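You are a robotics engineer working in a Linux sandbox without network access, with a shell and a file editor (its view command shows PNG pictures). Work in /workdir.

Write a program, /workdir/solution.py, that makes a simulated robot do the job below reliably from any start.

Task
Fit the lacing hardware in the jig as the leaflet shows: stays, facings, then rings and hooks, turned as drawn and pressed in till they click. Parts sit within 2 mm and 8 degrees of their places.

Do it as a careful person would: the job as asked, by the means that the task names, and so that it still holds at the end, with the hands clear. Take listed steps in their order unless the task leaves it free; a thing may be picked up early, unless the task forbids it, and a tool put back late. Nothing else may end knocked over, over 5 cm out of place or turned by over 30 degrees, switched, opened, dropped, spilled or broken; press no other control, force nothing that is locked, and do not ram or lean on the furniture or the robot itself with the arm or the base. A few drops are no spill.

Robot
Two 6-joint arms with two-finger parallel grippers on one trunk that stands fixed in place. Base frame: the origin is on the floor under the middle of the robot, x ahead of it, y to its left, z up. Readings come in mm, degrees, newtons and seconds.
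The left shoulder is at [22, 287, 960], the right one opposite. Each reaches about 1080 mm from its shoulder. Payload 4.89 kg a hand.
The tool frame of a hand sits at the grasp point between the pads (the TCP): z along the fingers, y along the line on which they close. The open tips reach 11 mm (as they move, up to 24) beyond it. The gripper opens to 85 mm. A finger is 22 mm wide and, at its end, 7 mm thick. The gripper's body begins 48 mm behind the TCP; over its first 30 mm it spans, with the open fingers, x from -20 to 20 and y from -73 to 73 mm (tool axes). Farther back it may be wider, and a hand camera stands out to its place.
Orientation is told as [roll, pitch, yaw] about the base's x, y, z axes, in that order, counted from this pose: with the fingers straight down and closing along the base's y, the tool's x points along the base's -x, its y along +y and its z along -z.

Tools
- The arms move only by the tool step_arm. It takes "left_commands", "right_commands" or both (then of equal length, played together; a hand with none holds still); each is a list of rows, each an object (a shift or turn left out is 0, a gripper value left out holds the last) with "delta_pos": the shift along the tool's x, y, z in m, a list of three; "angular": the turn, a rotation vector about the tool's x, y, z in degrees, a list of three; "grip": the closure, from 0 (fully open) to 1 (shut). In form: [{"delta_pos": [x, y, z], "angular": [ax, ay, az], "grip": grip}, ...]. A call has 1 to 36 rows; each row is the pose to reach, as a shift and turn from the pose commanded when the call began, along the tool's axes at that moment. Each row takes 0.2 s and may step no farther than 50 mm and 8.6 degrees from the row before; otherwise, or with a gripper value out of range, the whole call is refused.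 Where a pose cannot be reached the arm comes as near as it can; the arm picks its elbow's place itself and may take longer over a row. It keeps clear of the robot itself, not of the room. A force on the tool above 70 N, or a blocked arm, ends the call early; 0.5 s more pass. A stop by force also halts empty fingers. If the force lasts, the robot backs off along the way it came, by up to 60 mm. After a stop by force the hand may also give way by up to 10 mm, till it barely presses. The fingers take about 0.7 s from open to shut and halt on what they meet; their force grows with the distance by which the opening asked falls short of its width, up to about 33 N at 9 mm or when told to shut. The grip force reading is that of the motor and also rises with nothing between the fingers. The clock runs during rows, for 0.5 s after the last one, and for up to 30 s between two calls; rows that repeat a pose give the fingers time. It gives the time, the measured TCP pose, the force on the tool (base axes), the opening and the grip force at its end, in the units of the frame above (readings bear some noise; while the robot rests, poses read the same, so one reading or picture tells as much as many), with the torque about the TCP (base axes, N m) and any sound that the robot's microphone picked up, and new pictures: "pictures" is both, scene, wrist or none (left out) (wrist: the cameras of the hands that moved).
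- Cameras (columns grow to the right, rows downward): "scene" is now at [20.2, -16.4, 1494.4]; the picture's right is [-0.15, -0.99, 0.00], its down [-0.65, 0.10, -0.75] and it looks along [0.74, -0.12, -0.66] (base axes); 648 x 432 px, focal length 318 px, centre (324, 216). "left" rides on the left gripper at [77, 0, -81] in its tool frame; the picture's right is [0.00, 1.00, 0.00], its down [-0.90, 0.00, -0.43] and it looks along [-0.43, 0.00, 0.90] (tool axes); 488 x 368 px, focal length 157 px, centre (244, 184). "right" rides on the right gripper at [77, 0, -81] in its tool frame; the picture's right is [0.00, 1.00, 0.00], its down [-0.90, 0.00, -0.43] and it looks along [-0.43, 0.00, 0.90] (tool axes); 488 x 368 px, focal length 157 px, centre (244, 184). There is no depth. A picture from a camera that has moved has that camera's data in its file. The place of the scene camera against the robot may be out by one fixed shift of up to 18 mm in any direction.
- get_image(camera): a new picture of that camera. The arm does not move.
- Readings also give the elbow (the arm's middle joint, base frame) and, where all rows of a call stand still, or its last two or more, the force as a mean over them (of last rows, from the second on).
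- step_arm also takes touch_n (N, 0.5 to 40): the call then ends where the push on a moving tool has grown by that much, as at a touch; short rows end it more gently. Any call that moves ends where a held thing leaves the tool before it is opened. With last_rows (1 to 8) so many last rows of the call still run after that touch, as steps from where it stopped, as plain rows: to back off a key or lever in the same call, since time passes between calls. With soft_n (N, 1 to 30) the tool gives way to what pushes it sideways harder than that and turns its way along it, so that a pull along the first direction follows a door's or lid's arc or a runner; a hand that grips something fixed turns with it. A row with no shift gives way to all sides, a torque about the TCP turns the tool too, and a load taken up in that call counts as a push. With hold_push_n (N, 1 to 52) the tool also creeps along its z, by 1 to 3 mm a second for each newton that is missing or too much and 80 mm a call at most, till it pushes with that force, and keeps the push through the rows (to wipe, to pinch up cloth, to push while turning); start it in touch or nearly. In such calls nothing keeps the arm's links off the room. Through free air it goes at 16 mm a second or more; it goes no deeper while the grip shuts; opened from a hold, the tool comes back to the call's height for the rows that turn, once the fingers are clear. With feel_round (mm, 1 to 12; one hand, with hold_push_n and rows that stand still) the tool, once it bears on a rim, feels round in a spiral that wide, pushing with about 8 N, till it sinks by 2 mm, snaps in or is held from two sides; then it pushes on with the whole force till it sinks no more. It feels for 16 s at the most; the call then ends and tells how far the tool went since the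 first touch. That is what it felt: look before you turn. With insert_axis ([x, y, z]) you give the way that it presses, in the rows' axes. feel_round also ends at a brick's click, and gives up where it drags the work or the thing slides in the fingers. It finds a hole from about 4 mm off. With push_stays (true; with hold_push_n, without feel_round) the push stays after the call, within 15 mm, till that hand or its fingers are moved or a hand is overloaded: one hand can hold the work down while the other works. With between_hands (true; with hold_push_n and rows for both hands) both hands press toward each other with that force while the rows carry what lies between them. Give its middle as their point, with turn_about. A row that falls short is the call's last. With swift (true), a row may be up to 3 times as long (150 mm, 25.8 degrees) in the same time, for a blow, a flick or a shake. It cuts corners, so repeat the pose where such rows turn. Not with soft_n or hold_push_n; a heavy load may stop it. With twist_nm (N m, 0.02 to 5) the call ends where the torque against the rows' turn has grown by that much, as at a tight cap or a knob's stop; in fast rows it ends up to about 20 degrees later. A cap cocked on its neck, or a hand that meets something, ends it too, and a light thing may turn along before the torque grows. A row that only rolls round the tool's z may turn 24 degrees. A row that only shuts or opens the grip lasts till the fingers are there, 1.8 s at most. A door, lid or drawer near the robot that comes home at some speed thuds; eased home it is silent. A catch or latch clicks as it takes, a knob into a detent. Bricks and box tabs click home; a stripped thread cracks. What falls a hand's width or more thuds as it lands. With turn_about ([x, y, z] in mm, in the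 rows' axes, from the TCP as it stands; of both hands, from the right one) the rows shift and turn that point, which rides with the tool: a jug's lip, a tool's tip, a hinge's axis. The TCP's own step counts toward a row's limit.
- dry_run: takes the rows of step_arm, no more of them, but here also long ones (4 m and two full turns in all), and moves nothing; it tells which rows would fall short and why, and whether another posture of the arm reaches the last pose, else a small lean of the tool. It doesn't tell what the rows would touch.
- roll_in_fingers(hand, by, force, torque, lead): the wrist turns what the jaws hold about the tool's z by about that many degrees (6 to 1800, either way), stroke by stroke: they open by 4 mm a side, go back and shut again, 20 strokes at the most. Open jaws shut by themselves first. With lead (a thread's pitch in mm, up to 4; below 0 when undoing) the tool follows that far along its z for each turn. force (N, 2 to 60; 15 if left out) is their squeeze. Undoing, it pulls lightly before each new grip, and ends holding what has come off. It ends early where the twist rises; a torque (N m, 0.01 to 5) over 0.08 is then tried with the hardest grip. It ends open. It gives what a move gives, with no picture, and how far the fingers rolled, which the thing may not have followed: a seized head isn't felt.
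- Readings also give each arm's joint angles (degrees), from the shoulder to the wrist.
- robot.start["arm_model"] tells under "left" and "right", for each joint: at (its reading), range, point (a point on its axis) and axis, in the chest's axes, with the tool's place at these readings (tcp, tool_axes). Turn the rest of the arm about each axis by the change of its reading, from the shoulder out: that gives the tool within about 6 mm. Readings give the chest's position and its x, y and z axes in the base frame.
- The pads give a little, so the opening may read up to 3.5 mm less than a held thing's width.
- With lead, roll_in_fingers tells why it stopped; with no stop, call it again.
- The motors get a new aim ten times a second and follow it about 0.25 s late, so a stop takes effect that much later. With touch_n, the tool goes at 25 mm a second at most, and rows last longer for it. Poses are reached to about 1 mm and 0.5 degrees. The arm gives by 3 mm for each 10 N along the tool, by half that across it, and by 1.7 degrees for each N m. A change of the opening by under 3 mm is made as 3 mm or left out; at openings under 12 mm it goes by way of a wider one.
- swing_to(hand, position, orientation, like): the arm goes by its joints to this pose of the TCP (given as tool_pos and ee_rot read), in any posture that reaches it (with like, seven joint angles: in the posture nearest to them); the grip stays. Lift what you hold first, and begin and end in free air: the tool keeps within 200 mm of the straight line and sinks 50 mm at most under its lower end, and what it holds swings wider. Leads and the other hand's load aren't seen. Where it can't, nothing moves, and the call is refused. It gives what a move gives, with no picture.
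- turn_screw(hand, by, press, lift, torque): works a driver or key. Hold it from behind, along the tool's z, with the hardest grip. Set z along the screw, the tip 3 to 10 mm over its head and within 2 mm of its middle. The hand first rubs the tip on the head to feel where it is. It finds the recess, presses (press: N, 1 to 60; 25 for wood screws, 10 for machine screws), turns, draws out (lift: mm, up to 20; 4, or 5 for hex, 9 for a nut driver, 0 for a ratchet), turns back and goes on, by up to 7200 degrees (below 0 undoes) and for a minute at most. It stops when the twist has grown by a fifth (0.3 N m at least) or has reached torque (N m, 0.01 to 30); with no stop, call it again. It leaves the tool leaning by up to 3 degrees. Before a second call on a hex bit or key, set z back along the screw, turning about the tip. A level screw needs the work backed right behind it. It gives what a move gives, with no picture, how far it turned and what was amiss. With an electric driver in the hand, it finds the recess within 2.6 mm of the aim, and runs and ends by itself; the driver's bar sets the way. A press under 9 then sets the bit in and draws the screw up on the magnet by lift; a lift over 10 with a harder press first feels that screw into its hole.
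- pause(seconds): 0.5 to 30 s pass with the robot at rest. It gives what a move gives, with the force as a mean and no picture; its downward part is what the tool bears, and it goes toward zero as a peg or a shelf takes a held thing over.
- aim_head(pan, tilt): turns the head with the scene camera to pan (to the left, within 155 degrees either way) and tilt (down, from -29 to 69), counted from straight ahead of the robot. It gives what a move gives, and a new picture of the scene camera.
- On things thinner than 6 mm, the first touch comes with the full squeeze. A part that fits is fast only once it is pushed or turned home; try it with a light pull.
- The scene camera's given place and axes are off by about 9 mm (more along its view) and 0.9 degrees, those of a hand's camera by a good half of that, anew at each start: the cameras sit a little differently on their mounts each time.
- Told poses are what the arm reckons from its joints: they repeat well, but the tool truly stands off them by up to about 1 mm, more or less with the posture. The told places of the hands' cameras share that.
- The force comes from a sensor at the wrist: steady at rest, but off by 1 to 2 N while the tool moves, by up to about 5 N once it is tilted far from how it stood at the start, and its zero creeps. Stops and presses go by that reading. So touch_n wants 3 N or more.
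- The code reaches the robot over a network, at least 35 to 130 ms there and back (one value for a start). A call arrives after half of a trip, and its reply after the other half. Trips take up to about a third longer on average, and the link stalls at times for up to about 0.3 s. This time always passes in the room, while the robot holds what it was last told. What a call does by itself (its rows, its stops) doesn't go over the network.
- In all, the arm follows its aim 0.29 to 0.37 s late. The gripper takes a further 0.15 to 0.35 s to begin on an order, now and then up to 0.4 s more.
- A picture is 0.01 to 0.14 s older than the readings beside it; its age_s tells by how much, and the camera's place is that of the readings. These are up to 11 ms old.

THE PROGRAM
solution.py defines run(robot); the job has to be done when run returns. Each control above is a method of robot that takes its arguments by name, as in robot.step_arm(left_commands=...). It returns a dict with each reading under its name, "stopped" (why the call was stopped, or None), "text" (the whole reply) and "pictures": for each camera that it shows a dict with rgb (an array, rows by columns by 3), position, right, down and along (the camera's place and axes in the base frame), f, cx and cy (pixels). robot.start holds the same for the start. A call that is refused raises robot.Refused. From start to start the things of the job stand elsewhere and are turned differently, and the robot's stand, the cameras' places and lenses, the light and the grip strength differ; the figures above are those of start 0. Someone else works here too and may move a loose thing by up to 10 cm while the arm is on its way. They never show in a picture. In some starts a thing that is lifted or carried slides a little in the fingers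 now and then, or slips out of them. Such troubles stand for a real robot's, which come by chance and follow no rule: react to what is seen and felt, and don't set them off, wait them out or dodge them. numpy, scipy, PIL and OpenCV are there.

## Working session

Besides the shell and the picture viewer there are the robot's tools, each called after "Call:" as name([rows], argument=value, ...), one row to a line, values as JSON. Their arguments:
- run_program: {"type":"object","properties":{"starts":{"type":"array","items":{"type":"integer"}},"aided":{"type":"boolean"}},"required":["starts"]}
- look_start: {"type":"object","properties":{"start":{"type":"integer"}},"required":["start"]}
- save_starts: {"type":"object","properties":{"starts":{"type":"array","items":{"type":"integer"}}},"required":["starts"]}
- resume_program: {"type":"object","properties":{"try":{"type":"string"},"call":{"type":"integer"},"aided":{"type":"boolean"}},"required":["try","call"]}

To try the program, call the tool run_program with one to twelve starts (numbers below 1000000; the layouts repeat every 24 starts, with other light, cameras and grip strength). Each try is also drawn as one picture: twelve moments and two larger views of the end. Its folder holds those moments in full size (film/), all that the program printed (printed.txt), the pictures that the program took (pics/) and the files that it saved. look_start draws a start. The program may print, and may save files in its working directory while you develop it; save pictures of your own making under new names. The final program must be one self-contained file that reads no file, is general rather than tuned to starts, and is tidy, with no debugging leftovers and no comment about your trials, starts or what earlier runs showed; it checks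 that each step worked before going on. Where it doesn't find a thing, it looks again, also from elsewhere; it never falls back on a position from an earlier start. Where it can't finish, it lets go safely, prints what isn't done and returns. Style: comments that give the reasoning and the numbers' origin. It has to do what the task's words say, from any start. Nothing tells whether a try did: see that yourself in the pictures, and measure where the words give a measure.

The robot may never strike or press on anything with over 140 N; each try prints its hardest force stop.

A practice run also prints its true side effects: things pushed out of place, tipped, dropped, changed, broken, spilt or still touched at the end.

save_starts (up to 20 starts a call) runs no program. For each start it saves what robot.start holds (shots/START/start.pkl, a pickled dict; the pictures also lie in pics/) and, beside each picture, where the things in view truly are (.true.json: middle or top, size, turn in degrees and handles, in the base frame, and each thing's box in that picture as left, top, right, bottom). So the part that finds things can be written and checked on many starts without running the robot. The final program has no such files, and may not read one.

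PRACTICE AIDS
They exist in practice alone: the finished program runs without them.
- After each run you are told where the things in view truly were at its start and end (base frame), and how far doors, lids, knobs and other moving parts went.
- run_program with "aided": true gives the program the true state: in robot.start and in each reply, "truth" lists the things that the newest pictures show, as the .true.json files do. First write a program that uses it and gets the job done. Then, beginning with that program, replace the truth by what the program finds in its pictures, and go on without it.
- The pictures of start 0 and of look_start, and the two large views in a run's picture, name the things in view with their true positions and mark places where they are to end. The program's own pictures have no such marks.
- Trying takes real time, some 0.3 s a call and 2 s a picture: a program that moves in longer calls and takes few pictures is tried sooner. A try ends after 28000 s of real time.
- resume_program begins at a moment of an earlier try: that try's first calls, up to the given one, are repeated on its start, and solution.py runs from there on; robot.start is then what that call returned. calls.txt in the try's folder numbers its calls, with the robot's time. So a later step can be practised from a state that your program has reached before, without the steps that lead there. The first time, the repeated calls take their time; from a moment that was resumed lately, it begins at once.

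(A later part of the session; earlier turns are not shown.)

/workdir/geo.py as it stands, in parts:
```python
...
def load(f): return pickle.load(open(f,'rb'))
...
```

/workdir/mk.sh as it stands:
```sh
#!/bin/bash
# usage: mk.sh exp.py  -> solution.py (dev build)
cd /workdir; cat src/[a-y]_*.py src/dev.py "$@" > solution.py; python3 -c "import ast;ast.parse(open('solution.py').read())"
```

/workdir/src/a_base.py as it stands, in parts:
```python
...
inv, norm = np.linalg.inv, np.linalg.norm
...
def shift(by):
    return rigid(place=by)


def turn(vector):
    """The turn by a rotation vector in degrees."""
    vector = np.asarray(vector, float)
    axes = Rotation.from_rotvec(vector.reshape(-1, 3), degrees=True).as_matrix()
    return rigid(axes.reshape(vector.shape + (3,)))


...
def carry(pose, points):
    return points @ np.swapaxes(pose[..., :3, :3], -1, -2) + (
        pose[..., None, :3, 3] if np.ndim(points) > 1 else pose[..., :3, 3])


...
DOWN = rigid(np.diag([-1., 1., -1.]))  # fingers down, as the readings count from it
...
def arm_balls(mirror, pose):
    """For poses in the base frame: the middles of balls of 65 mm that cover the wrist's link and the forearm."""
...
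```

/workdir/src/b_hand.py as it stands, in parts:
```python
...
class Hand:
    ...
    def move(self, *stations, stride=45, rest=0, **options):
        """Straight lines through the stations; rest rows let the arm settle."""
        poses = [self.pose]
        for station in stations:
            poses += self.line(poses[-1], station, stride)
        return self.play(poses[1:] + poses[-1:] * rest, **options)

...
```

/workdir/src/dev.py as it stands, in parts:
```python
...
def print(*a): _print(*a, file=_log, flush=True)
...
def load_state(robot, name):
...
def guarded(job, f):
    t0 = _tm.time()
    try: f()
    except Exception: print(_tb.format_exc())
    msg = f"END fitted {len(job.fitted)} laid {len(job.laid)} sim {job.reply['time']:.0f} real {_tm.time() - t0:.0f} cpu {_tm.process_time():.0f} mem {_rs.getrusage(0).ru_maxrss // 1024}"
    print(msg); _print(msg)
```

```bash
cd /workdir; cat > lg.sh <<'E'
#!/bin/bash
# compact log
sed -e 's/array(//g; s/np.float64(\([^)]*\))/\1/g; s/\]), /] /g; s/  */ /g; s/\[ /[/g' runs/$1/log.txt | grep -v '^ *[~^]*$' | grep -v '^ r = f(self' | grep -v 'in g$' | cut -c1-${2:-210}
E
chmod +x lg.sh; ./lg.sh 016_start0
```

```text
left [-0. 0. 0.3 732.4 -119.3 760.4] [-0.1 0.7 -0.4 -2.6 3. -8.5]
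right [-0. -0. 0.2 732.2 -119.4 759.6] [-0.3 -0.1 -0.4 -1.6 -5.5 1.4]
[120 v31 c34] inspect [-108. -246. 6.] -> sil [-106.8 -243.9 7. ] yaw 145 t114 (2, 1.36) [('sil', [-106.8, -244.3, 7.2] 152.0, 113)]
[135 v34 c37] inspect [84. 34. 14.] -> None (3, 0) []
[155 v37 c40] inspect [198. -274. 6.] -> None (2, 0) []
[155 v37 c40] SURVEY 15 rin [-98.7 -43.9 7.8] yaw -51 t4; rin [101.6 -51.1 7.8] yaw 77 t6; sil [95.6 25.3 14.8] yaw -95 t106; bla [69.1 -301. 14.9] yaw 147 t100; rin [31.2 -305.4 7.2] yaw -24 t5; rin [112.3 -15
[168 v39 c42] strip near stay [0. 0. 0.] [8.3 242.3 -8. 8.3 242.3 -8. ] [(-90.0, 0)]
[168 v39 c42] DO carry_strip right pick 0 width 27.6 opening 37.5 cost 2.2
[181 v39 c47] took 27.3 at [-0. 0. -0.2]
[182 v40 c48] held [-0.3 0.1 0.1 -0.2 -0.5 0.9]
[186 v41 c51] held [0.1 -0. -0. 0. -0. -0.1]
[195 v41 c53] let go [-32.3 44.1 48.2] F [0.8, -0.3, 0.1] w 27.3 None 
[203 v43 c57] strip near stay [0.2 0.4 -0. ] [0.2 -0.3 0.9 0.2 -0.3 0.5] [(-90.0, 0)]
[209 v45 c59] strip far stay [0. 0. 0.] [-7.6 241.9 -8. -7.4 241.9 -8. ] [(90.0, 0)]
[209 v45 c59] DO carry_strip right pick 5 width 27.6 opening 37.5 cost 7.2
[221 v45 c64] took 27.3 at [0.1 -0. -0.1]
[222 v46 c65] held [0.8 0. -0. -0.2 0.5 1. ]
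[226 v47 c68] held [0.2 -0.1 0.1 -0. -0.1 -0.1]
[235 v47 c70] let go [32.1 41.8 49.3] F [1.1, 0.0, -0.1] w 27.3 None 
[243 v49 c74] strip far stay [0.1 -0.3 0.2] [-0.3 -0.2 0.9 0.4 -0.1 0.6] [(90.0, 0)]
[249 v51 c76] strip near facing [0. 0. 0.1] [-40.6 242.4 -10. -40.4 242.3 -10. ] [(-90.0, 0)]
[249 v51 c76] DO carry_strip right pick 0 width 27.6 opening 37.5 cost 2.2
[261 v51 c81] took 27.3 at [-0.1 -0.1 -0.2]
[262 v52 c82] held [-0.6 -0. -0. -0.2 -0.1 -0.1]
[267 v53 c85] held [1. 0.1 -0. -0.1 -0.1 -0.1]
[276 v53 c87] let go [-32.1 44.4 49.6] F [-0.1, 0.6, 2.4] w 27.3 None 
[283 v55 c91] strip near facing [0. 1.1 0.1] [0.1 -0.3 0.2 0.3 -0.3 0.3] [(-90.0, 0)]
[289 v57 c93] strip far facing [0. 0. 0.1] [41.4 242. -10. 41.5 242. -10. ] [(90.0, 0)]
[289 v57 c93] DO carry_strip right pick 15 width 27.6 opening 37.5 cost 17.2
[302 v57 c98] took 27.3 at [0. -0.1 -0.2]
[303 v58 c99] held [0.1 0. -0.3 -0.3 0.1 -0.1]
[308 v59 c102] held [0.3 -0. 0.1 -0. 0. -0.3]
[317 v59 c104] let go [33. 37.8 51.4] F [-0.1, 0.3, 0.6] w 27.3 None 
[324 v61 c108] strip far facing [-0.2 -1.2 -0.1] [0.4 -0.2 -0.2 0.2 -0.2 0.6] [(90.0, 0)]
[324 v61 c108] SEAT 0 silver hook
[331 v63 c110] inspect [-107.3 -201.6 5.7] -> sil [-107.6 -201.6 6.7] yaw 175 t52 (2, 24.64) [('sil', [-107.7, -202.3, 7.3] 180.0, 52)]
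[331 v63 c110] DO right pick 38 width 16.8 kind 0 cost 41.9 opening 24.8 pitch -10 lean 4 sink 4.8 aimed 1 hole 7
trying again: the fingers met something on their way in
[342 v63 c113] let go [-97.3 -203.6 34.7] F [0.6, -0.8, 0.0] w 25.2 stopped in row 10 (right hand): the force on the tool changed by as mu 
[352 v65 c117] inspect [95.6 25.3 14.8] -> sil [95.1 25.5 14.2] yaw -76 t107 (2, 18.21) [('sil', [94.9, 24.2, 14.3] -95.0, 108)]
[352 v65 c117] DO right pick 30 width 18.6 kind 2 cost 119.3 opening 26.6 pitch -10 lean 99.4 sink -8.2 aimed 0 hole 6
[370 v65 c122] took 19.6 at [-0. -0.1 0.1]
[378 v65 c125] let go [-22.9 -245.9 45.6] F [0.6, -0.2, -0.3] w 19.6 None 
[390 v68 c130] inspect [-27. -237. 27.2] -> sil [-30.4 -230.8 25.3] yaw -158 t110 (3, 19.48) [('sil', [-30.8, -230.5, 25.2] -152.0, 108)]
[390 v68 c130] DO right pick 8 width 16.8 kind 0 cost 66.6 opening 24.8 pitch -80 lean 22.4 sink 6.5 aimed 1 hole 0
[408 v68 c135] took 17.1 at [-0. -0. -0.2]
[416 v69 c138] hover sil [-69.6 -167.1 25.7] yaw 150 t22 [('sil', [-69.6, -167.4, 26.3] 146.0, 20)]
[417 v69 c139] V1 down off [-0.9 0. 1.6] [-87.5 -156.7 35.9] F [-1.1, 1.5, 1.3] w 17.1 stopped in row 5 (right hand): the force on the tool changed by as muc 
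[420 v69 c140] V1 lever off [-1.6 0.1 -0.5] [-88.2 -156.6 33.8] F [0.5, 0.9, 1.8] w 17.1 stopped in row 10 (right hand): the force on the tool changed by as mu 
[421 v70 c141] in [('sil', [-71.6, -166.4, 22.3] 146.0, 19)]
[421 v70 c141] let go [-88.1 -156.6 33.9] F [0.4, 1.1, 1.8] w 17.1 None 
[429 v72 c145] inspect [-69.4 -166.7 21.3] -> sil [-72.3 -165.3 19.6] yaw 146 t0 HOLE (2, 17.55) [('sil', [-72.6, -165.4, 19.3] 150.0, 0)]
[429 v72 c145] DO right pick 0 width 16.8 kind 0 cost 31.9 opening 24.8 lean 0
[441 v72 c150] took 16.8 at [-0. 0.2 -0.2]
[447 v73 c153] over seat sil [-39.4 -84.1 41.3] yaw -90 t0 [('sil', [-39.4, -84.5, 41.3] -89.0, 1)]
ODD 155 ['the right tool went since the first touch']
[458 v73 c155] let go [-37.7 -84.8 54.7] F [-0.8, 1.2, 1.2] w 16.8 stopped in row 2 (right hand): it sank and bears again, or is held fro {'the right tool went since the first touch': [1.6, -1.0, -1.2], 'heard'
[462 v74 c158] FIT snap [('sil', [-38.4, -84.5, 30.3] -89.0, 0)]
[462 v74 c158] SEAT 1 silver hook
[468 v76 c160] inspect [-99.9 64.7 14.1] -> sil [-99.6 64.9 14.4] yaw 91 t110 (2, 19.83) [('sil', [-100. , 64.7, 14.5] 96.0, 108)]
[468 v76 c160] DO right pick 8 width 16.8 kind 0 cost 72.6 opening 21.3 pitch -80 lean 22.1 sink 6.5 aimed 1 hole 0
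[483 v76 c165] took 16.8 at [-0.1 -0. -0.3]
[492 v77 c168] hover sil [-70.2 -166.8 25.8] yaw 150 t22 []
[493 v77 c169] V1 down off [-1.4 0.2 2.4] [-88.1 -156.5 36.6] F [-2.8, 1.3, 0.8] w 16.8 stopped in row 4 (right hand): the force on the tool changed by as muc 
trying again: the right arm fell short of a pose
[506 v77 c172] let go [-99.5 77.2 35.8] F [1.2, 0.4, 1.5] w 17.1 stopped in row 12 (right hand): the force on the tool changed by as mu 
[515 v79 c176] inspect [-106.8 -243.9 7. ] -> sil [-106.8 -244. 6.8] yaw 136 t111 (2, 1.43) [('sil', [-106.8, -244.3, 7.2] 151.0, 112)]
[515 v79 c176] DO right pick 0 width 19.3 kind 2 cost 107.3 opening 27.3 pitch 55 lean 62.9 sink -1.4 aimed 0 hole 6
[531 v79 c181] took 19.6 at [-0.4 0.2 0.1]
[539 v79 c184] let go [-23.8 -227. 44.5] F [0.8, -0.6, 1.3] w 19.6 stopped in row 10 (right hand): the force on the tool changed by as mu 
[548 v81 c188] inspect [-27. -237. 25.2] -> sil [-28.5 -242.7 25.5] yaw -127 t110 (2, 14.57) [('sil', [-28.8, -243.5, 25.2] -141.0, 108)]
[548 v81 c188] DO right pick 9 width 16.8 kind 0 cost 64.9 opening 24.8 pitch -80 lean 22.1 sink 6.5 aimed 1 hole 0
[562 v81 c193] took 17.1 at [-0.1 -0.1 -0.2]
[570 v82 c196] hover sil [-70.1 -166.9 26.1] yaw 150 t22 []
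[571 v82 c197] V2 down off [-1.4 0.1 2.6] [-88.1 -156.6 36.8] F [-2.1, 1.5, 0.9] w 17.1 stopped in row 3 (right hand): the force on the tool changed by as muc 
ODD 198 ['the right tool went since the first touch']
[588 v82 c198] V2 felt off [-3.7 1.9 0.5] [-90.4 -154.7 34.7] F [0.1, 2.3, -0.6] w 17.1 None {'the right tool went since the first touch': [-2.3, 1.5, -0.9]}
[591 v82 c199] V2 lever off [-4.1 2.3 -0.5] [-90.8 -154.3 33.7] F [1.4, 1.4, 3.0] w 17.1 stopped in row 9 (right hand): the force on the tool changed by as muc 
[592 v83 c200] in []
[592 v83 c200] let go [-90.9 -154.7 33.8] F [0.7, 2.8, 4.1] w 17.1 None 
[600 v85 c204] inspect [-69.4 -166.7 21.3] -> sil [-72.6 -165.1 19.5] yaw 145 t0 HOLE (2, 17.92) [('sil', [-72.6, -165.4, 19.3] 149.0, 0)]
[600 v85 c204] DO right pick 0 width 16.8 kind 0 cost 31.9 opening 24.8 lean 0
[614 v85 c209] took 16.8 at [-0.3 -0.1 -0.3]
[619 v86 c212] over seat sil [39. -84.1 41.5] yaw 90 t0 [('sil', [38.6, -85.7, 41.3] 88.0, 2)]
ODD 214 ['the right tool went since the first touch']
[630 v86 c214] let go [39.8 -82.3 54.5] F [0.4, -0.1, 1.0] w 17.1 stopped in row 2 (right hand): it sank and bears again, or is held fro {'the right tool went since the first touch': [0.5, 1.8, -1.3], 'heard': 
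[634 v87 c217] FIT snap [('sil', [39.6, -83.7, 30.3] 89.0, 0)]
[634 v87 c217] SEAT 2 silver hook
[641 v89 c219] inspect [115.4 -215. 8.5] -> sil [115.4 -215. 8.4] yaw -47 t111 (2, 1.36) [('sil', [115.3, -215.9, 9.1] -47.0, 112)]
[641 v89 c219] DO right pick 30 width 12 kind 1 cost 103.7 opening 16.5 pitch 15 lean 66.1 sink -3 aimed 0 hole 10
[655 v89 c224] took 11.9 at [-0.2 -0.1 0. ]
[662 v89 c227] let go [28.7 -234.5 45.9] F [0.6, -0.2, -0.4] w 11.9 None 
[672 v92 c232] inspect [18. -237. 26.7] -> sil [19.7 -236.1 25.5] yaw -74 t52 (3, 1.2) [('sil', [19.2, -236.6, 26.1] -73.0, 52)]
[672 v92 c232] DO right pick 53 width 12 kind 1 cost 34.2 opening 20 pitch 0 lean 0.8 sink 7 aimed 1 hole 7
[687 v92 c237] took 11.9 at [-0.1 0.1 0.1]
[692 v93 c240] hover sil [-26.8 -272.9 25.3] yaw -75 t1 [('sil', [-26.9, -273.5, 26.2] -75.0, 3)]
[694 v93 c241] V2 down off [-0.3 0. 0.2] [-22.4 -271.6 43.6] F [1.1, 0.1, 0.3] w 11.9 stopped in row 5 (right hand): the force on the tool changed by as muc 
ODD 242 ['the right tool went since the first touch']
[700 v93 c242] V2 felt off [0.7 -0.8 -0. ] [-21.4 -272.4 43.4] F [-0.3, 0.7, 0.9] w 11.9 stopped in row 2 (right hand): it sank and bears again, or is held fro {'the right tool went since the first touch': [0.9
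[701 v94 c243] in [('sil', [-26.9, -274.5, 22.2] -73.0, 4)]
[701 v94 c243] let go [-21.4 -272.4 43.4] F [0.5, 0.7, -0.4] w 11.9 None 
[712 v97 c248] inspect [-26.8 -272.9 21.4] -> sil [-27.2 -272.9 19.2] yaw -73 t0 HOLE (3, 1.33) [('sil', [-27.9, -273.5, 19.2] -74.0, 0)]
[712 v97 c248] DO drag right pick 0 cost 9.8
[732 v99 c255] inspect [-27.2 -272.9 19.2] -> sil [-27.2 -272.7 19.3] yaw -75 t0 HOLE (2, 19.24) [('sil', [-27.9, -272.5, 19.2] -74.0, 0)]
[732 v99 c255] DO drag right pick 0 cost 7.8
[750 v101 c262] inspect [-27.2 -272.7 19.3] -> sil [-27. -273.5 19. ] yaw -73 t0 HOLE (2, 23.63) [('sil', [-26.9, -273.5, 19.2] -74.0, 0)]
[750 v101 c262] DO drag right pick 0 cost 7.8
[770 v103 c269] inspect [-107.6 -201.6 6.7] -> sil [-108.9 -201.1 6.3] yaw -174 t58 (2, 19.12) [('sil', [-109.7, -201.3, 6.3] -180.0, 55)]
[770 v103 c269] DO right pick 38 width 16.8 kind 0 cost 72.9 opening 24.8 pitch -15 lean 5.5 sink 2.8 aimed 1 hole 13
[784 v103 c274] took 17.1 at [0. -0. -0.]
[789 v104 c277] hover sil [63.9 -201.6 29.3] yaw 180 t6 [('sil', [63.3, -201.8, 29.1] 178.0, 2)]
[791 v104 c278] V1 down off [-0.3 -0.2 -0.1] [49.6 -201.3 45.3] F [0.7, 0.0, 0.2] w 17.1 stopped in row 6 (right hand): the force on the tool changed by as muc 
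[793 v104 c279] V1 lever off [-0.3 -0.3 -0.1] [49.6 -201.4 45.3] F [0.4, -0.1, 4.2] w 17.1 None 
[794 v105 c280] in [('sil', [63.3, -201.8, 25.1] 178.0, 2)]
[794 v105 c280] let go [49.6 -201.4 45.3] F [0.4, -0.2, 4.1] w 17.1 None 
[804 v108 c285] inspect [63.8 -201.1 25.6] -> sil [62.7 -201.8 19.3] yaw 178 t0 HOLE (3, 14.82) [('sil', [62.3, -202.8, 19.1] -178.0, 0)]
[804 v108 c285] DO drag right pick 0 cost 7.8
[836 v113 c295] inspect [62.7 -201.8 19.3] -> sil [63.3 -201.7 19.5] yaw -178 t0 HOLE (5, 19.23) [('sil', [63.3, -201.8, 19.1] -178.0, 0)]
[836 v113 c295] DO right pick 0 width 16.8 kind 0 cost 31.3 opening 24.8 lean 0
[851 v113 c300] took 16.8 at [-0.2 -0. -0.2]
[857 v114 c303] over seat sil [-34.3 -60.1 41.4] yaw -90 t0 [('sil', [-35.3, -60.5, 41.3] -90.0, 0)]
ODD 305 ['the right tool went since the first touch']
[867 v114 c305] let go [-32.8 -59.1 54.6] F [0.3, 0.4, 2.1] w 16.8 stopped in row 2 (right hand): it sank and bears again, or is held fro {'the right tool went since the first touch': [2.4, 0.6, -1.2], 'heard':
[871 v115 c308] FIT snap [('sil', [-34.3, -60.5, 30.3] -90.0, 0)]
END fitted 3 laid 4 sim 871 real 1652 cpu 146 mem 274
```

```bash
cd /workdir && ./lg.sh 016_start3 | tail -n +3 | head -70;  ./lg.sh 016_start1 | tail -14; ./lg.sh 016_start8 | tail -12
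```

```text
[88 v29 c32] SURVEY 16 rin [-106.9 30.8 7.2] yaw -8 t20; rin [-114.7 -56.3 4.3] yaw 61 t55; rin [-131.9 -250.6 5.2] yaw 45 t87; rin [-65.9 -237.1 18.2] yaw -89 t0 HOLE; rin [-110.5 -186.6 5. ] yaw -27 t62; sil 
[123 v31 c34] strip near stay [0. 0. 0.1] [7.6 241.8 -8. 7.8 241.8 -8. ] [(-90.0, 0)]
[123 v31 c34] DO carry_strip right pick 0 width 27.6 opening 37.5 cost 2.2
[137 v31 c39] took 27.4 at [0.1 0.1 -0.3]
[138 v32 c40] held [-0.1 -0.1 0.1 -0. 0.3 -0.1]
trying again: something slipped out of the right hand
[140 v32 c41] let go [-31.7 43.4 64.8] F [-0.8, 0.3, -0.1] w 0.0 stopped in row 8 (right hand): the held thing left the tool; the comma 
[200 v44 c55] strip near stay [0.2 -0.2 0.6] [0.8 74.3 4.5 2.5 74.2 4. ] [(-90.0, 0)]
[200 v44 c55] DO carry_strip right pick 0 width 27.6 opening 37.5 cost 2.2
trying again: the fingers shut on 0.0 mm, not 27.6
[211 v44 c59] let go [-31.3 118.4 53.9] F [-1.9, 0.5, 7.0] w 0.0 None 
[219 v46 c63] strip near stay [1.4 -2.2 -6. ] [17. 73. 6.4 -0.5 74.9 1.6] [(-96.0, 3)]
[219 v46 c63] DO carry_strip right pick 3 width 27.6 opening 37.5 cost 2.2
[232 v46 c68] took 27.0 at [0.1 -0.1 -0.4]
[232 v47 c69] held [-0.2 -0. -0.4 -0.5 0.3 -1.3]
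[236 v48 c72] held [0.1 -0.1 -0. -0.1 -0. -0.1]
[244 v48 c74] let go [-32.4 43.8 50.3] F [-1.0, -0.8, 5.1] w 0.0 stopped in row 27 (right hand): the force on the tool changed by as mu 
[253 v50 c78] strip near stay [0.2 0.9 -0.3] [3.8 -0.5 0.8 2.9 -0.4 0.2] [(-90.0, 0)]
[253 v50 c78] DO carry_strip right pick 1 width 27.6 opening 37.5 cost 4
trying again: something slipped out of the right hand
[265 v50 c83] let go [-28.1 43.3 62.9] F [-0.6, -0.4, -0.3] w 0.0 stopped in row 5 (right hand): the held thing left the tool; the comma 
[273 v52 c87] strip near stay [0.1 0.5 -0.9] [7.8 0.7 0.7 5.1 0.8 0.5] [(-91.0, 0)]
[273 v52 c87] DO carry_strip right pick 1 width 28.4 opening 38.4 cost 12.2
trying again: the fingers shut on 0.0 mm, not 28.4
[284 v52 c91] let go [-25.6 28.6 50.2] F [-2.6, 0.0, 7.2] w 0.0 None 
[293 v54 c95] strip near stay [0.2 0.9 -0.7] [7.9 0.5 0.8 5.9 0.6 0.3] [(-91.0, 0)]
[293 v54 c95] DO carry_strip right pick 1 width 27.6 opening 37.5 cost 20.3
trying again: something slipped out of the right hand
[304 v54 c99] let go [-25.4 44.7 50.6] F [-1.7, 0.1, 2.1] w 0.0 stopped in row 1 (right hand): the held thing left the tool; the comma 
[312 v56 c103] strip near stay [0.1 0.7 -0.9] [10.5 0.9 0.7 7.8 1. 0.5] [(-91.0, 0)]
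[312 v56 c103] DO carry_strip right pick 1 width 29.1 opening 39.1 cost 22.2
trying again: the fingers shut on 0.0 mm, not 29.1
[324 v56 c107] let go [-21.9 13.1 50.2] F [1.7, -0.4, 7.4] w 0.0 None 
[332 v58 c111] strip near stay [0.2 0.8 -0.9] [10.5 0.8 0.9 7.9 0.9 0.4] [(-91.0, 0)]
[332 v58 c111] DO carry_strip right pick 1 width 28.4 opening 38.4 cost 27.2
trying again: the fingers shut on 0.0 mm, not 28.4
[343 v58 c115] let go [-21.6 28.7 50.3] F [0.6, 0.1, 6.6] w 0.0 None 
[352 v60 c119] strip near stay [0.2 0.5 -1. ] [10.3 0.6 0.9 7.5 0.7 0.5] [(-91.0, 0)]
[352 v60 c119] DO carry_strip right pick 25 width 27.6 opening 37.5 cost 29.8
[364 v60 c124] took 27.0 at [-0. -0. -0.4]
[365 v61 c125] held [0.1 -0.1 -0. -0.1 -0.6 -1.5]
[368 v62 c128] held [0. -0.1 -0. -0. -0. -0.1]
[377 v62 c130] let go [-31.2 55.2 54.3] F [0.5, 1.2, 9.0] w 27.0 None 
[386 v64 c134] strip near stay [0.7 7.2 -0. ] [1.1 1. 3.6 1. 1. 2.7] [(-90.0, 8)]
[386 v64 c134] DO carry_strip right pick 21 width 27.6 opening 37.5 cost 24.3
[400 v64 c139] took 27.0 at [0. -0.3 -0.3]
[400 v65 c140] held [0. -0.1 -0.2 -0.3 -0.8 -0.4]
[404 v66 c143] held [0. -0.1 -0. -0. 0. -0. ]
[413 v66 c145] let go [-31.4 52.8 52.8] F [0.6, -0.9, 4.6] w 27.0 None 
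Traceback (most recent call last):
 File "solution.py", line 1708, in guarded
 try: f()
 File "solution.py", line 1748, in work
 for strip in job.strips: job.lay(strip)
 File "solution.py", line 1489, in lay
 raise Trouble(f"the {strip.name} does not go into its pocket")
<run_path>.Trouble: the near stay does not go into its pocket
END fitted 0 laid 0 sim 416 real 585 cpu 97 mem 269
[163 v37 c47] held [0.1 0. 0.4 0.2 0.1 0.5]
[168 v38 c50] held [0.2 0.1 -0. -0. -0.2 -0. ]
[177 v38 c52] let go [-32.9 32.6 50.2] F [1.4, -1.0, 0.6] w 27.3 None 
[190 v40 c56] strip near stay [-0.1 0.6 -0.1] [-0.2 0.5 0.2 -0.4 0.5 0.6] [(-90.0, 0)]
[195 v42 c58] strip far stay [0. 0. -0.] [-7.3 241.9 -8. -7.5 241.9 -8. ] [(90.0, 0)]
Traceback (most recent call last):
 File "solution.py", line 1708, in guarded
 try: f()
 File "solution.py", line 1748, in work
 for strip in job.strips: job.lay(strip)
 File "solution.py", line 1487, in lay
 raise Trouble(f"no hand can take the {strip.name}")
<run_path>.Trouble: no hand can take the far stay
END fitted 0 laid 1 sim 195 real 293 cpu 67 mem 278
[200 v39 c52] let go [-32.5 31.3 50.2] F [-1.6, 2.0, -0.6] w 27.4 None 
[210 v41 c56] strip near stay [-0.2 -0.3 -0. ] [0.4 -0.3 0.5 0.4 -0.3 1.1] [(-90.0, 0)]
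[216 v43 c58] strip far stay [0. 0. -0.] [-8.2 242.1 -8. -8.3 242.1 -8. ] [(90.0, 0)]
Traceback (most recent call last):
 File "solution.py", line 1708, in guarded
 try: f()
 File "solution.py", line 1748, in work
 for strip in job.strips: job.lay(strip)
 File "solution.py", line 1487, in lay
 raise Trouble(f"no hand can take the {strip.name}")
<run_path>.Trouble: no hand can take the far stay
END fitted 0 laid 1 sim 216 real 372 cpu 92 mem 271
```

```bash
cd /workdir && ./lg.sh 016_start4 | grep -v "held \|took 27\|carry_strip" | tail -n +6 | head -50;  ./lg.sh 016_start6 | grep -v "held \|took 27\|carry_strip"| tail -n +6 | head -70
```

```text
no close picture: the left camera cannot get near
[143 v35 c38] inspect [198. -186. 6.] -> None (3, 0) []
[157 v38 c41] inspect [198. -272. 6.] -> None (2, 0) []
[157 v38 c41] SURVEY 15 rin [88.1 -305.8 8. ] yaw 6 t6; rin [-124.8 -196.7 5.4] yaw 103 t64; bla [-128.7 7.2 7.1] yaw 114 t103; rin [-112.9 -38.5 4.9] yaw -63 t61; sil [-43.6 -309.6 6.9] yaw -93 t114; rin [-65.
[170 v40 c43] strip near stay [0. 0. -0.] [6.3 242.2 -8. 6.3 242.2 -8. ] [(-90.0, 0)]
[197 v42 c54] let go [-32.7 37.6 50.3] F [-1.2, 0.3, 0.0] w 27.4 None 
[205 v44 c58] strip near stay [0. 0.5 -0. ] [-0.2 -0.1 0.5 -0.2 -0.1 0.5] [(-90.0, 0)]
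[211 v46 c60] strip far stay [0. 0. -0.1] [-9.5 242.5 -8. -9.6 242.5 -8. ] [(90.0, 0)]
[239 v48 c71] let go [32.4 34.3 50.4] F [-1.0, 0.2, 0.0] w 27.4 None 
[247 v50 c75] strip far stay [-0.1 0.5 -0. ] [-0.1 0.1 0.7 -0.2 0.1 0.8] [(90.0, 0)]
[253 v52 c77] strip near facing [0. 0. -0.] [-42.5 242.1 -10. -42.6 242.1 -10. ] [(-90.0, 0)]
[280 v54 c88] let go [-32.9 42.3 49.9] F [-0.5, 0.3, 0.9] w 27.4 None 
[289 v56 c92] strip near facing [-0.2 0.8 -0. ] [0.1 -0.1 -0.1 0. -0.1 0.5] [(-90.0, 0)]
[295 v58 c94] strip far facing [0. 0. -0.1] [39.5 242.5 -10. 39.2 242.4 -10. ] [(90.0, 0)]
[314 v58 c100] took 30.3 at [-0. 0.2 0.2]
[329 v60 c106] let go [35.2 -24.2 51.1] F [-1.6, 0.5, -0.3] w 30.3 None 
[344 v62 c111] strip far facing [-0.3 -0.1 0.1] [-0.7 0.1 -0. -0.4 0.1 0.8] [(90.0, 0)]
[344 v62 c111] SEAT 0 silver hook
[354 v64 c113] inspect [13.9 -322.5 6.6] -> sil [13.8 -322.9 5.9] yaw -112 t49 (2, 1.31) [('sil', [14. , -323.1, 6. ] -112.0, 48)]
[354 v64 c113] DO right pick 30 width 11.5 kind 2 cost 69.8 opening 16 pitch -15 lean 4.5 sink 3 aimed 1 hole 10
[367 v64 c118] took 11.8 at [-0.2 -0. -0.1]
[372 v65 c121] hover sil [18.4 -236.6 29.9] yaw -105 t5 [('sil', [16.7, -237.1, 30. ] -105.0, 4)]
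[373 v65 c122] V1 down off [-0.4 0.3 2.1] [4.3 -233.1 47.6] F [-0.8, -0.3, 0.9] w 11.8 stopped in row 4 (right hand): the force on the tool changed by as muc 
[376 v65 c123] V1 lever off [-0.3 0.3 1.9] [4.4 -233.1 47.4] F [-3.0, -0.7, 8.4] w 11.8 None 
[377 v66 c124] in [('sil', [16.7, -237.1, 27. ] -106.0, 4)]
[377 v66 c124] let go [4.5 -233. 47.4] F [-2.2, -0.4, 8.3] w 11.8 None 
[389 v69 c129] inspect [18.8 -237.1 25.4] -> None (3, 1.46) []
[404 v71 c131] inspect [26.4 -254.4 25.1] -> sil [26.5 -253.9 25. ] yaw 152 t113 (2, 17.25) [('sil', [25.8, -255.1, 24. ] 151.0, 108)]
[404 v71 c131] DO right pick 8 width 16.8 kind 0 cost 72.7 opening 24.8 pitch 70 lean 35.1 sink 4.7 aimed 1 hole 1
[424 v71 c136] took 17.0 at [0.1 0.1 0.1]
[430 v72 c139] hover sil [-68.1 -203.2 26.1] yaw -30 t35 [('sil', [-69.4, -203.4, 26.9] -28.0, 32)]
[432 v72 c140] V1 down off [-0.2 0.7 0.3] [-83.1 -193.9 38.6] F [-3.5, 0.2, 0.2] w 17.0 stopped in row 7 (right hand): the force on the tool changed by as muc 
trying again: the right arm fell short of a pose
Traceback (most recent call last):
 File "solution.py", line 1708, in guarded
 try: f()
 File "solution.py", line 1752, in work
 job.fill(seat)
 File "solution.py", line 1610, in fill
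 if part and part.shape is seat.shape and self.advance(part, seat, costs):
 File "solution.py", line 1588, in advance
 self.attempt(hand, way, self.shift_part, part)
 File "solution.py", line 1418, in attempt
 hand.travel(shift(15 * Z) @ self.source, PIN)
 File "solution.py", line 470, in travel
 self.move(*stations, **options)
 File "solution.py", line 449, in move
 return self.play(poses[1:] + poses[-1:] * rest, **options)
 File "solution.py", line 437, in play
 raise Trouble(f"the {self.name} arm fell short of a pose")
[159 v39 c43] inspect [-104. 2. 6.] -> None (2, 0) []
[159 v39 c43] SURVEY 15 rin [-65.8 -164.9 18.1] yaw -92 t0 HOLE; rin [106.1 -295.4 6.5] yaw 52 t13; rin [-21.2 -273. 18. ] yaw -90 t0 HOLE; rin [-124.2 -114.1 5.3] yaw 178 t61; bla [117.1 -128.6 8.8] yaw 6 t92;
[173 v41 c45] strip near stay [0. 0. 0.] [8. 242. -8. 8.2 242. -8. ] [(-90.0, 0)]
[208 v43 c57] let go [-32.4 31.3 50.6] F [0.3, 0.8, 0.8] w 27.2 None 
[217 v45 c61] strip near stay [0. -0.1 -0. ] [0.3 -0.4 0.7 0.2 -0.4 0.7] [(-90.0, 0)]
[223 v47 c63] strip far stay [0. 0. -0.1] [-7.5 242.1 -8. -7.7 242.1 -8. ] [(90.0, 0)]
[253 v49 c74] let go [32.8 32.5 50.2] F [0.3, 0.2, 1.2] w 27.2 None 
[260 v51 c78] strip far stay [0.1 -0.8 -0. ] [0.5 0.5 0.4 0.4 0.5 0.3] [(90.0, 0)]
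[266 v53 c80] strip near facing [0. 0. -0.] [-40.4 242.3 -10. -40.4 242.3 -10. ] [(-90.0, 0)]
[295 v55 c91] let go [-32.3 43.7 49.4] F [0.4, -0.5, 0.6] w 27.2 None 
[304 v57 c95] strip near facing [-0.1 -0.4 -0.3] [0.2 -0.2 0.1 -0.6 -0.1 0.4] [(-90.0, 0)]
[311 v59 c97] strip far facing [0. 0. -0.1] [41.6 241.9 -10. 41.4 241.9 -10. ] [(90.0, 0)]
[338 v61 c108] let go [33.2 32. 51.9] F [-0.6, 0.3, 1.5] w 27.2 None 
[346 v63 c112] strip far facing [-0.2 -1.1 -0.1] [0.8 -0.1 -0.5 0.4 -0.1 0.2] [(90.0, 0)]
[346 v63 c112] SEAT 0 silver hook
[352 v65 c114] inspect [-27.6 -201.2 19.4] -> sil [-27.6 -201.4 19.3] yaw 82 t0 HOLE (2, 1.27) [('sil', [-27.4, -200.7, 18.8] 83.0, 0)]
[352 v65 c114] DO drag left pick 0 cost 7.9
[390 v70 c124] inspect [-27.6 -201.4 19.3] -> sil [-27.3 -201.2 19.1] yaw 82 t0 HOLE (5, 1.17) [('sil', [-27.4, -200.7, 18.8] 82.0, 0)]
[390 v70 c124] DO drag left pick 0 cost 9.6
[413 v72 c131] inspect [14.5 -136.1 13.6] -> sil [14.8 -136.2 13.8] yaw -105 t92 (2, 1.36) [('sil', [14.7, -135.7, 13.9] -79.0, 93)]
[413 v72 c131] DO right pick 30 width 16.8 kind 0 cost 110.4 opening 21.3 pitch 5 lean 57.3 sink 0.7 aimed 0 hole 9
[433 v72 c137] took 16.8 at [-0.3 -0. 0. ]
[441 v72 c140] let go [26.9 -198.4 46.2] F [0.1, -0.2, 1.1] w 16.8 None 
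[448 v74 c144] inspect [18. -201. 24.6] -> sil [11.5 -202.6 26. ] yaw -163 t110 (2, 17.12) [('sil', [12.5, -202.4, 25.4] -166.0, 108)]
[448 v74 c144] DO right pick 15 width 16.8 kind 0 cost 64.6 opening 24.8 pitch 75 lean 19.7 sink 4.3 aimed 1 hole 1
[461 v74 c149] took 17.1 at [-0. 0.2 0.2]
[469 v75 c152] hover sil [-69.3 -202.5 28.2] yaw 165 t20 [('sil', [-69.5, -202.4, 28.4] 163.0, 21)]
[472 v75 c153] V1 down off [0.2 -0.1 -0.4] [-88.3 -196.7 35.5] F [1.8, 2.9, 4.3] w 17.1 stopped in row 10 (right hand): the force on the tool changed by as mu 
[474 v75 c154] V1 lever off [-0.3 0. -0.6] [-88.8 -196.6 35.3] F [9.9, 2.1, 10.4] w 17.1 None 
[475 v76 c155] in [('sil', [-70.5, -202.4, 24.4] 163.0, 20)]
[475 v76 c155] let go [-88.8 -196.6 35.3] F [9.7, 2.1, 10.2] w 17.1 None 
[485 v78 c159] inspect [-69.4 -201.9 23.6] -> sil [-71.6 -201.5 19.5] yaw 174 t0 HOLE (2, 21.42) [('sil', [-71.5, -202.3, 19.4] 176.0, 0)]
[485 v78 c159] DO right pick 0 width 16.8 kind 0 cost 34.8 opening 24.8 lean 0
[499 v78 c164] took 17.1 at [0.2 0. 0.1]
[505 v79 c167] over seat sil [-39.4 -83.5 42. ] yaw -90 t0 [('sil', [-39.4, -84.4, 42.5] -89.0, 0)]
ODD 169 ['the right tool went since the first touch']
[521 v80 c172] FIT snap [('sil', [-38.4, -84.4, 30.5] -89.0, 0)]
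[521 v80 c172] SEAT 1 silver hook
no close picture: the right arm fell short of a pose
[540 v82 c177] inspect [103.5 13.9 9.5] -> sil [103.7 13.5 9.1] yaw -88 t95 (2, 19.11) [('sil', [104. , 13.1, 8.9] -87.0, 94)]
[540 v82 c177] DO left pick 8 width 12 kind 1 cost 85.7 opening 20 pitch -70 lean 32.7 sink 3.9 aimed 1 hole 1
[554 v82 c182] took 12.0 at [0.1 -0.2 0.1]
[559 v83 c185] hover sil [-67.3 -200.9 26.4] yaw -90 t32 [('sil', [-68.4, -200.6, 26.9] -89.0, 31)]
[562 v83 c186] V1 down off [-0.8 -0.1 0.1] [-82.4 -201.1 37.8] F [-0.8, 0.5, 2.4] w 12.0 stopped in row 8 (left hand): the force on the tool changed by as much 
trying again: the left arm fell short of a pose
Traceback (most recent call last):
 File "solution.py", line 1708, in guarded
 try: f()
 File "solution.py", line 1752, in work
 job.fill(seat)
 File "solution.py", line 1610, in fill
 if part and part.shape is seat.shape and self.advance(part, seat, costs):
 File "solution.py", line 1588, in advance
 self.attempt(hand, way, self.shift_part, part)
 File "solution.py", line 1418, in attempt
 hand.travel(shift(15 * Z) @ self.source, PIN)
 File "solution.py", line 470, in travel
 self.move(*stations, **options)
 File "solution.py", line 449, in move
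 return self.play(poses[1:] + poses[-1:] * rest, **options)
 File "solution.py", line 437, in play
 raise Trouble(f"the {self.name} arm fell short of a pose")
<run_path>.Trouble: the left arm fell short of a pose
END fitted 1 laid 4 sim 567 real 878 cpu 125 mem 278
```

```bash
cd /workdir && python3 - <<'E'
import cv2,numpy as np
a=cv2.imread('runs/014_start3/film/11_280s.png'); b=cv2.imread('runs/014_start3/film/05_111s.png'); c=cv2.imread('shots/3/pics/000_scene.png'); print(a.shape,c.shape)
def z(i,x0,y0,w,h,k): return cv2.resize(i[y0:y0+h,x0:x0+w],(int(w*k),int(h*k)),interpolation=cv2.INTER_CUBIC)
s=a.shape[1]/648
o=np.hstack([z(a,int(130*s),int(90*s),int(200*s),int(170*s),3.2/s)[:540,:630],z(c,90,0,250,240,2.25)[:540]])
cv2.imwrite('tmp/v.png',o)
E
```

```text
(400, 640, 3) (432, 648, 3)
```

View /workdir/tmp/v.png

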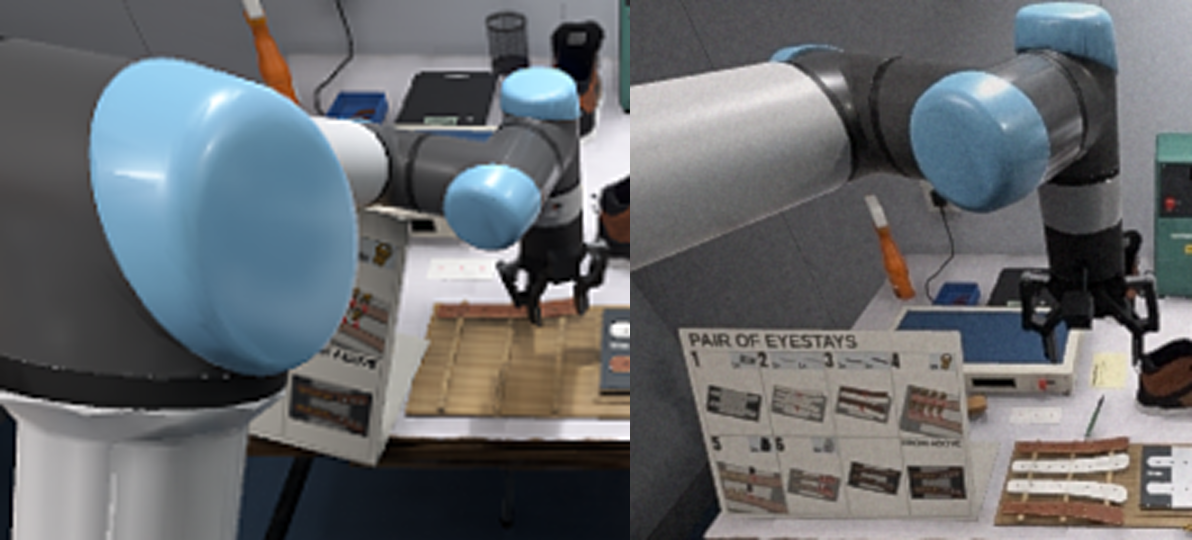

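```bash
cd /workdir && cat > tmp/a1.py <<'E'
from off import *
st=pickle.load(open('shots/3/start.pkl','rb')); p=st['pictures']['scene']
R=np.stack([p[k] for k in ('right','down','along')],1); e=np.array(p['position'])
def hit(u,v,z):
    d=R@np.array([(u-p['cx'])/p['f'],(v-p['cy'])/p['f'],1]); return (e+d*(z-e[2])/d[2]-(682,-70,760)).round()
f=lambda x,y:(90+(x-630)/2.25,y/2.25)
print(hit(*f(963,333),1025),hit(*f(680,328),1025),hit(*f(980,520),763),hit(*f(722,516),763))
print('board corner',hit(*f(993,525),768),hit(*f(1012,440),768))
E
PYTHONPATH=$PYTHONPATH:. python3 tmp/a1.py
```

```text
[ 42. 370. 265.] [ 49. 799. 265.] [-104.  374.    3.] [-102.  807.    3.]
board corner [-118.  348.    8.] [ 84. 355.   8.]
```

```bash
cd /workdir && cat > exp2.py <<'E'
def run(robot):
    job = load_state(robot, '/workdir/runs/014_start3/cal.pkl')
    def leant(): return [k for k in job.reply if 'leant' in k]
    def balls(h): return carry(inv(h.board), arm_balls(h.mirror, h.reading))[1]
    def work():
        h = job.left
        R = turn(Z * -15.8) @ DOWN
        h.move(shift(Z * 120) @ h.pose); h.move(shift((145, 268, 150)) @ R)
        for z in range(125, 60, -5):
            h.move(shift((145, 268, z)) @ R, stride=10)
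            if leant(): break
        print('A', z, balls(h), leant())
        h.move(shift((145, 268, 150)) @ R)
        R = turn(-20 * Y) @ DOWN
        h.move(shift((185, 170, 150)) @ R); h.move(shift((185, 170, 50)) @ R)
        for y in range(170, 280, 5):
            h.move(shift((185, y, 50)) @ R, stride=10)
            if leant(): break
        print('C', y, balls(h), carry(inv(h.board), arm_balls(h.mirror, h.reading)), leant())
        h.move(shift((185, 170, 50)) @ R)
    guarded(job, work)
E
./mk.sh exp2.py
```

```text
(no output)
```

Call:
resume_program(try="014_start3", call=16)

```text
start 3: the program ran to its end; ended at 89 s after 38 calls; force stops 0; side effects: none; picture: runs/017_start3/film.png
truly, at the start (base frame, mm): white backing stay middle [648.0, 171.0, 777.0], turned -90.0 degrees; leather facing middle [599.0, 171.0, 777.0], turned -90.0 degrees; white backing stay middle [716.0, 171.0, 777.0], turned 90.0 degrees; leather facing middle [765.0, 171.0, 777.0], turned 90.0 degrees; brass lace ring middle [550.0, -321.0, 766.0], turned 63.0 degrees; brass lace ring middle [617.0, -307.0, 778.0], turned -90.0 degrees; brass lace ring middle [575.0, -39.0, 768.0], turned -7.0 degrees; brass lace ring middle [765.0, -395.0, 769.0], turned 45.0 degrees; brass lace ring middle [567.0, -126.0, 765.0], turned 64.0 degrees; brass lace ring middle [571.0, -257.0, 765.0], turned -23.0 degrees; silver speed hook middle [674.0, -205.0, 774.0], turned -34.0 degrees; silver speed hook middle [705.0, -403.0, 766.0], turned 145.0 degrees; silver speed hook middle [624.0, -398.0, 766.0], turned -37.0 degrees; black locking hook middle [700.0, -308.0, 780.0], turned 138.0 degrees; black locking hook middle [745.0, -343.0, 780.0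], turned -90.0 degrees; setting jig middle [682.0, -70.0, 778.0], turned -90.0 degrees
truly, at the end (base frame, mm): white backing stay middle [648.0, 171.0, 777.0], turned -90.0 degrees; leather facing middle [599.0, 171.0, 777.0], turned -90.0 degrees; white backing stay middle [716.0, 171.0, 777.0], turned 90.0 degrees; leather facing middle [765.0, 171.0, 777.0], turned 90.0 degrees; brass lace ring middle [797.0, -329.0, 765.0], turned 103.0 degrees; brass lace ring middle [550.0, -321.0, 766.0], turned 63.0 degrees; brass lace ring middle [617.0, -307.0, 778.0], turned -90.0 degrees; brass lace ring middle [575.0, -39.0, 768.0], turned -7.0 degrees; brass lace ring middle [567.0, -126.0, 765.0], turned 64.0 degrees; brass lace ring middle [571.0, -257.0, 765.0], turned -23.0 degrees; brass lace ring middle [793.0, -140.0, 765.0], turned -59.0 degrees; silver speed hook middle [674.0, -205.0, 774.0], turned -34.0 degrees; silver speed hook middle [799.0, -247.0, 766.0], turned 175.0 degrees; silver speed hook middle [797.0, -199.0, 768.0], turned 18.0 degrees; silver speed hook middle [710.0, -208.0, 774.0], turned -178.0 degrees; black locking hook middle [745.0, -343.0, 780.0], turned -90.0 degrees
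END fitted 0 laid 0 sim 89 real 25 cpu 1 mem 101
```

```bash
cd /workdir && cat runs/017_start3/log.txt
```

```text
ODD 12 ['the left forearm leant on something, up to 15 N']
A 80 [ 59.6 412.9 324.1] ['the left forearm leant on something, up to 15 N']
ODD 13 ['the left forearm leant on something, up to 15 N']
C 275 [ 23.1 418.7 243.7] [[   8.3  285.5  243.7]
 [  23.1  418.7  243.7]
 [ -41.8  426.   289.8]
 [-106.8  433.2  335.9]
 [-171.8  440.5  382.1]] []
END fitted 0 laid 0 sim 89 real 25 cpu 1 mem 101
```

```bash
cd /workdir && cat > tmp/a3.py <<'E'
from off import *
import re
for run in sys.argv[1:]:
    T={}
    for f in sorted(glob.glob(f'runs/{run}/v*.pkl'))[14:29]:
        d=pickle.load(open(f,'rb'))
        for o in d['read'].get('truth') or []:
            if 'ring' in o['name'] or 'hook' in o['name']:
                p=carry(inv(d['board']),np.array(o['centre'],float))
                if all(norm(p-q)>8 for q in T.values()): T[len(T),o['name'][:3]]=p
    l=[x for x in open(f'runs/{run}/log.txt') if 'SURVEY' in x][0]
    F=[(m[0],np.array(m[1].split(),float)) for m in re.findall(r'(rin|sil|bla) \[([^\]]*)\]',l)]
    print(run,len(T),len(F),'missed',[(k[1],p.round()) for k,p in T.items() if all(norm(p-q)>5 or n!=k[1].replace('bra','rin') for n,q in F)],'extra',[(n,q) for n,q in F if all(norm(p-q)>5 for p in T.values())])
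E
PYTHONPATH=$PYTHONPATH:. python3 tmp/a3.py 016_start{0,1,3,4,6,8}; for s in 1 4 6 8; do ./lg.sh 016_start$s 150| grep -B12 SURVEY | grep -v "^left\|^right\|SURVEY"; echo; done
```

```text
016_start0 14 15 missed [('sil', array([  17., -274.,   19.]))] extra [('bla', array([ -44.4, -135.3,   15.5])), ('sil', array([-99.9,  64.7,  14.1]))]
016_start1 15 16 missed [] extra [('bla', array([-122.3,   31. ,    8.3]))]
016_start3 16 16 missed [] extra []
016_start4 15 15 missed [('sil', array([  18., -165.,   18.]))] extra [('bla', array([-128.7,    7.2,    7.1]))]
016_start6 14 15 missed [('sil', array([125., -53.,   6.]))] extra [('bla', array([ 117.1, -128.6,    8.8])), ('bla', array([ 108.1, -164.9,    6.7]))]
016_start8 13 15 missed [] extra [('bla', array([ 114.8, -136.8,    8.9])), ('bla', array([ 111.5, -209.4,    7.1]))]
[130 v32 c36] inspect [-126. -12. 6.] -> rin [-120.4 -16.3 5.2] yaw 115 t62 (3, 35.71) [('bra', [-121.2, -15.9, 4.9] 111.0, 60)]
[135 v34 c38] inspect [-124. 28. 6.] -> bla [-122.3 31. 8.3] yaw 178 t90 (2, 1.17) [('bla', [-122.3, 31.1, 7.9] 178.0, 90)]

[126 v32 c35] inspect [-34. -164. 25.] -> None (3, 0) []
[143 v35 c38] inspect [-72. -114. 19.] -> None (3, 0) []
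no close picture: the right camera cannot get near
no close picture: the left camera cannot get near
[143 v35 c38] inspect [198. -186. 6.] -> None (3, 0) []
[157 v38 c41] inspect [198. -272. 6.] -> None (2, 0) []

[118 v31 c34] inspect [-114. -260. 6.] -> rin [-107.6 -257.6 6.6] yaw -70 t14 (2, 32.59) [('bra', [-106.5, -258.3, 7.4] -70.0, 12)]
[131 v33 c37] inspect [-106. 14. 6.] -> rin [-110.7 13.6 4.7] yaw -4 t47 (2, 35.37) [('bra', [-110.3, 13.7, 5.6] -1.0, 45)]
[142 v36 c40] inspect [-106. 26. 6.] -> None (3, 0) []
[159 v39 c43] inspect [-104. 2. 6.] -> None (2, 0) []

[130 v32 c35] inspect [-74. -116. 19.] -> None (3, 0) []
no close picture: the left camera cannot get near
no close picture: the right camera cannot get near
[130 v32 c35] inspect [176. -4. 6.] -> None (3, 0) []
[147 v35 c38] inspect [92. -286. 25.] -> None (3, 0) []
no close picture: the left camera cannot get near
no close picture: the right camera cannot get near
[147 v35 c38] inspect [172. 20. 6.] -> None (3, 0) []
no close picture: the left camera cannot get near
no close picture: the right camera cannot get near
[147 v35 c38] inspect [158. 4. 6.] -> None (3, 0) []
```

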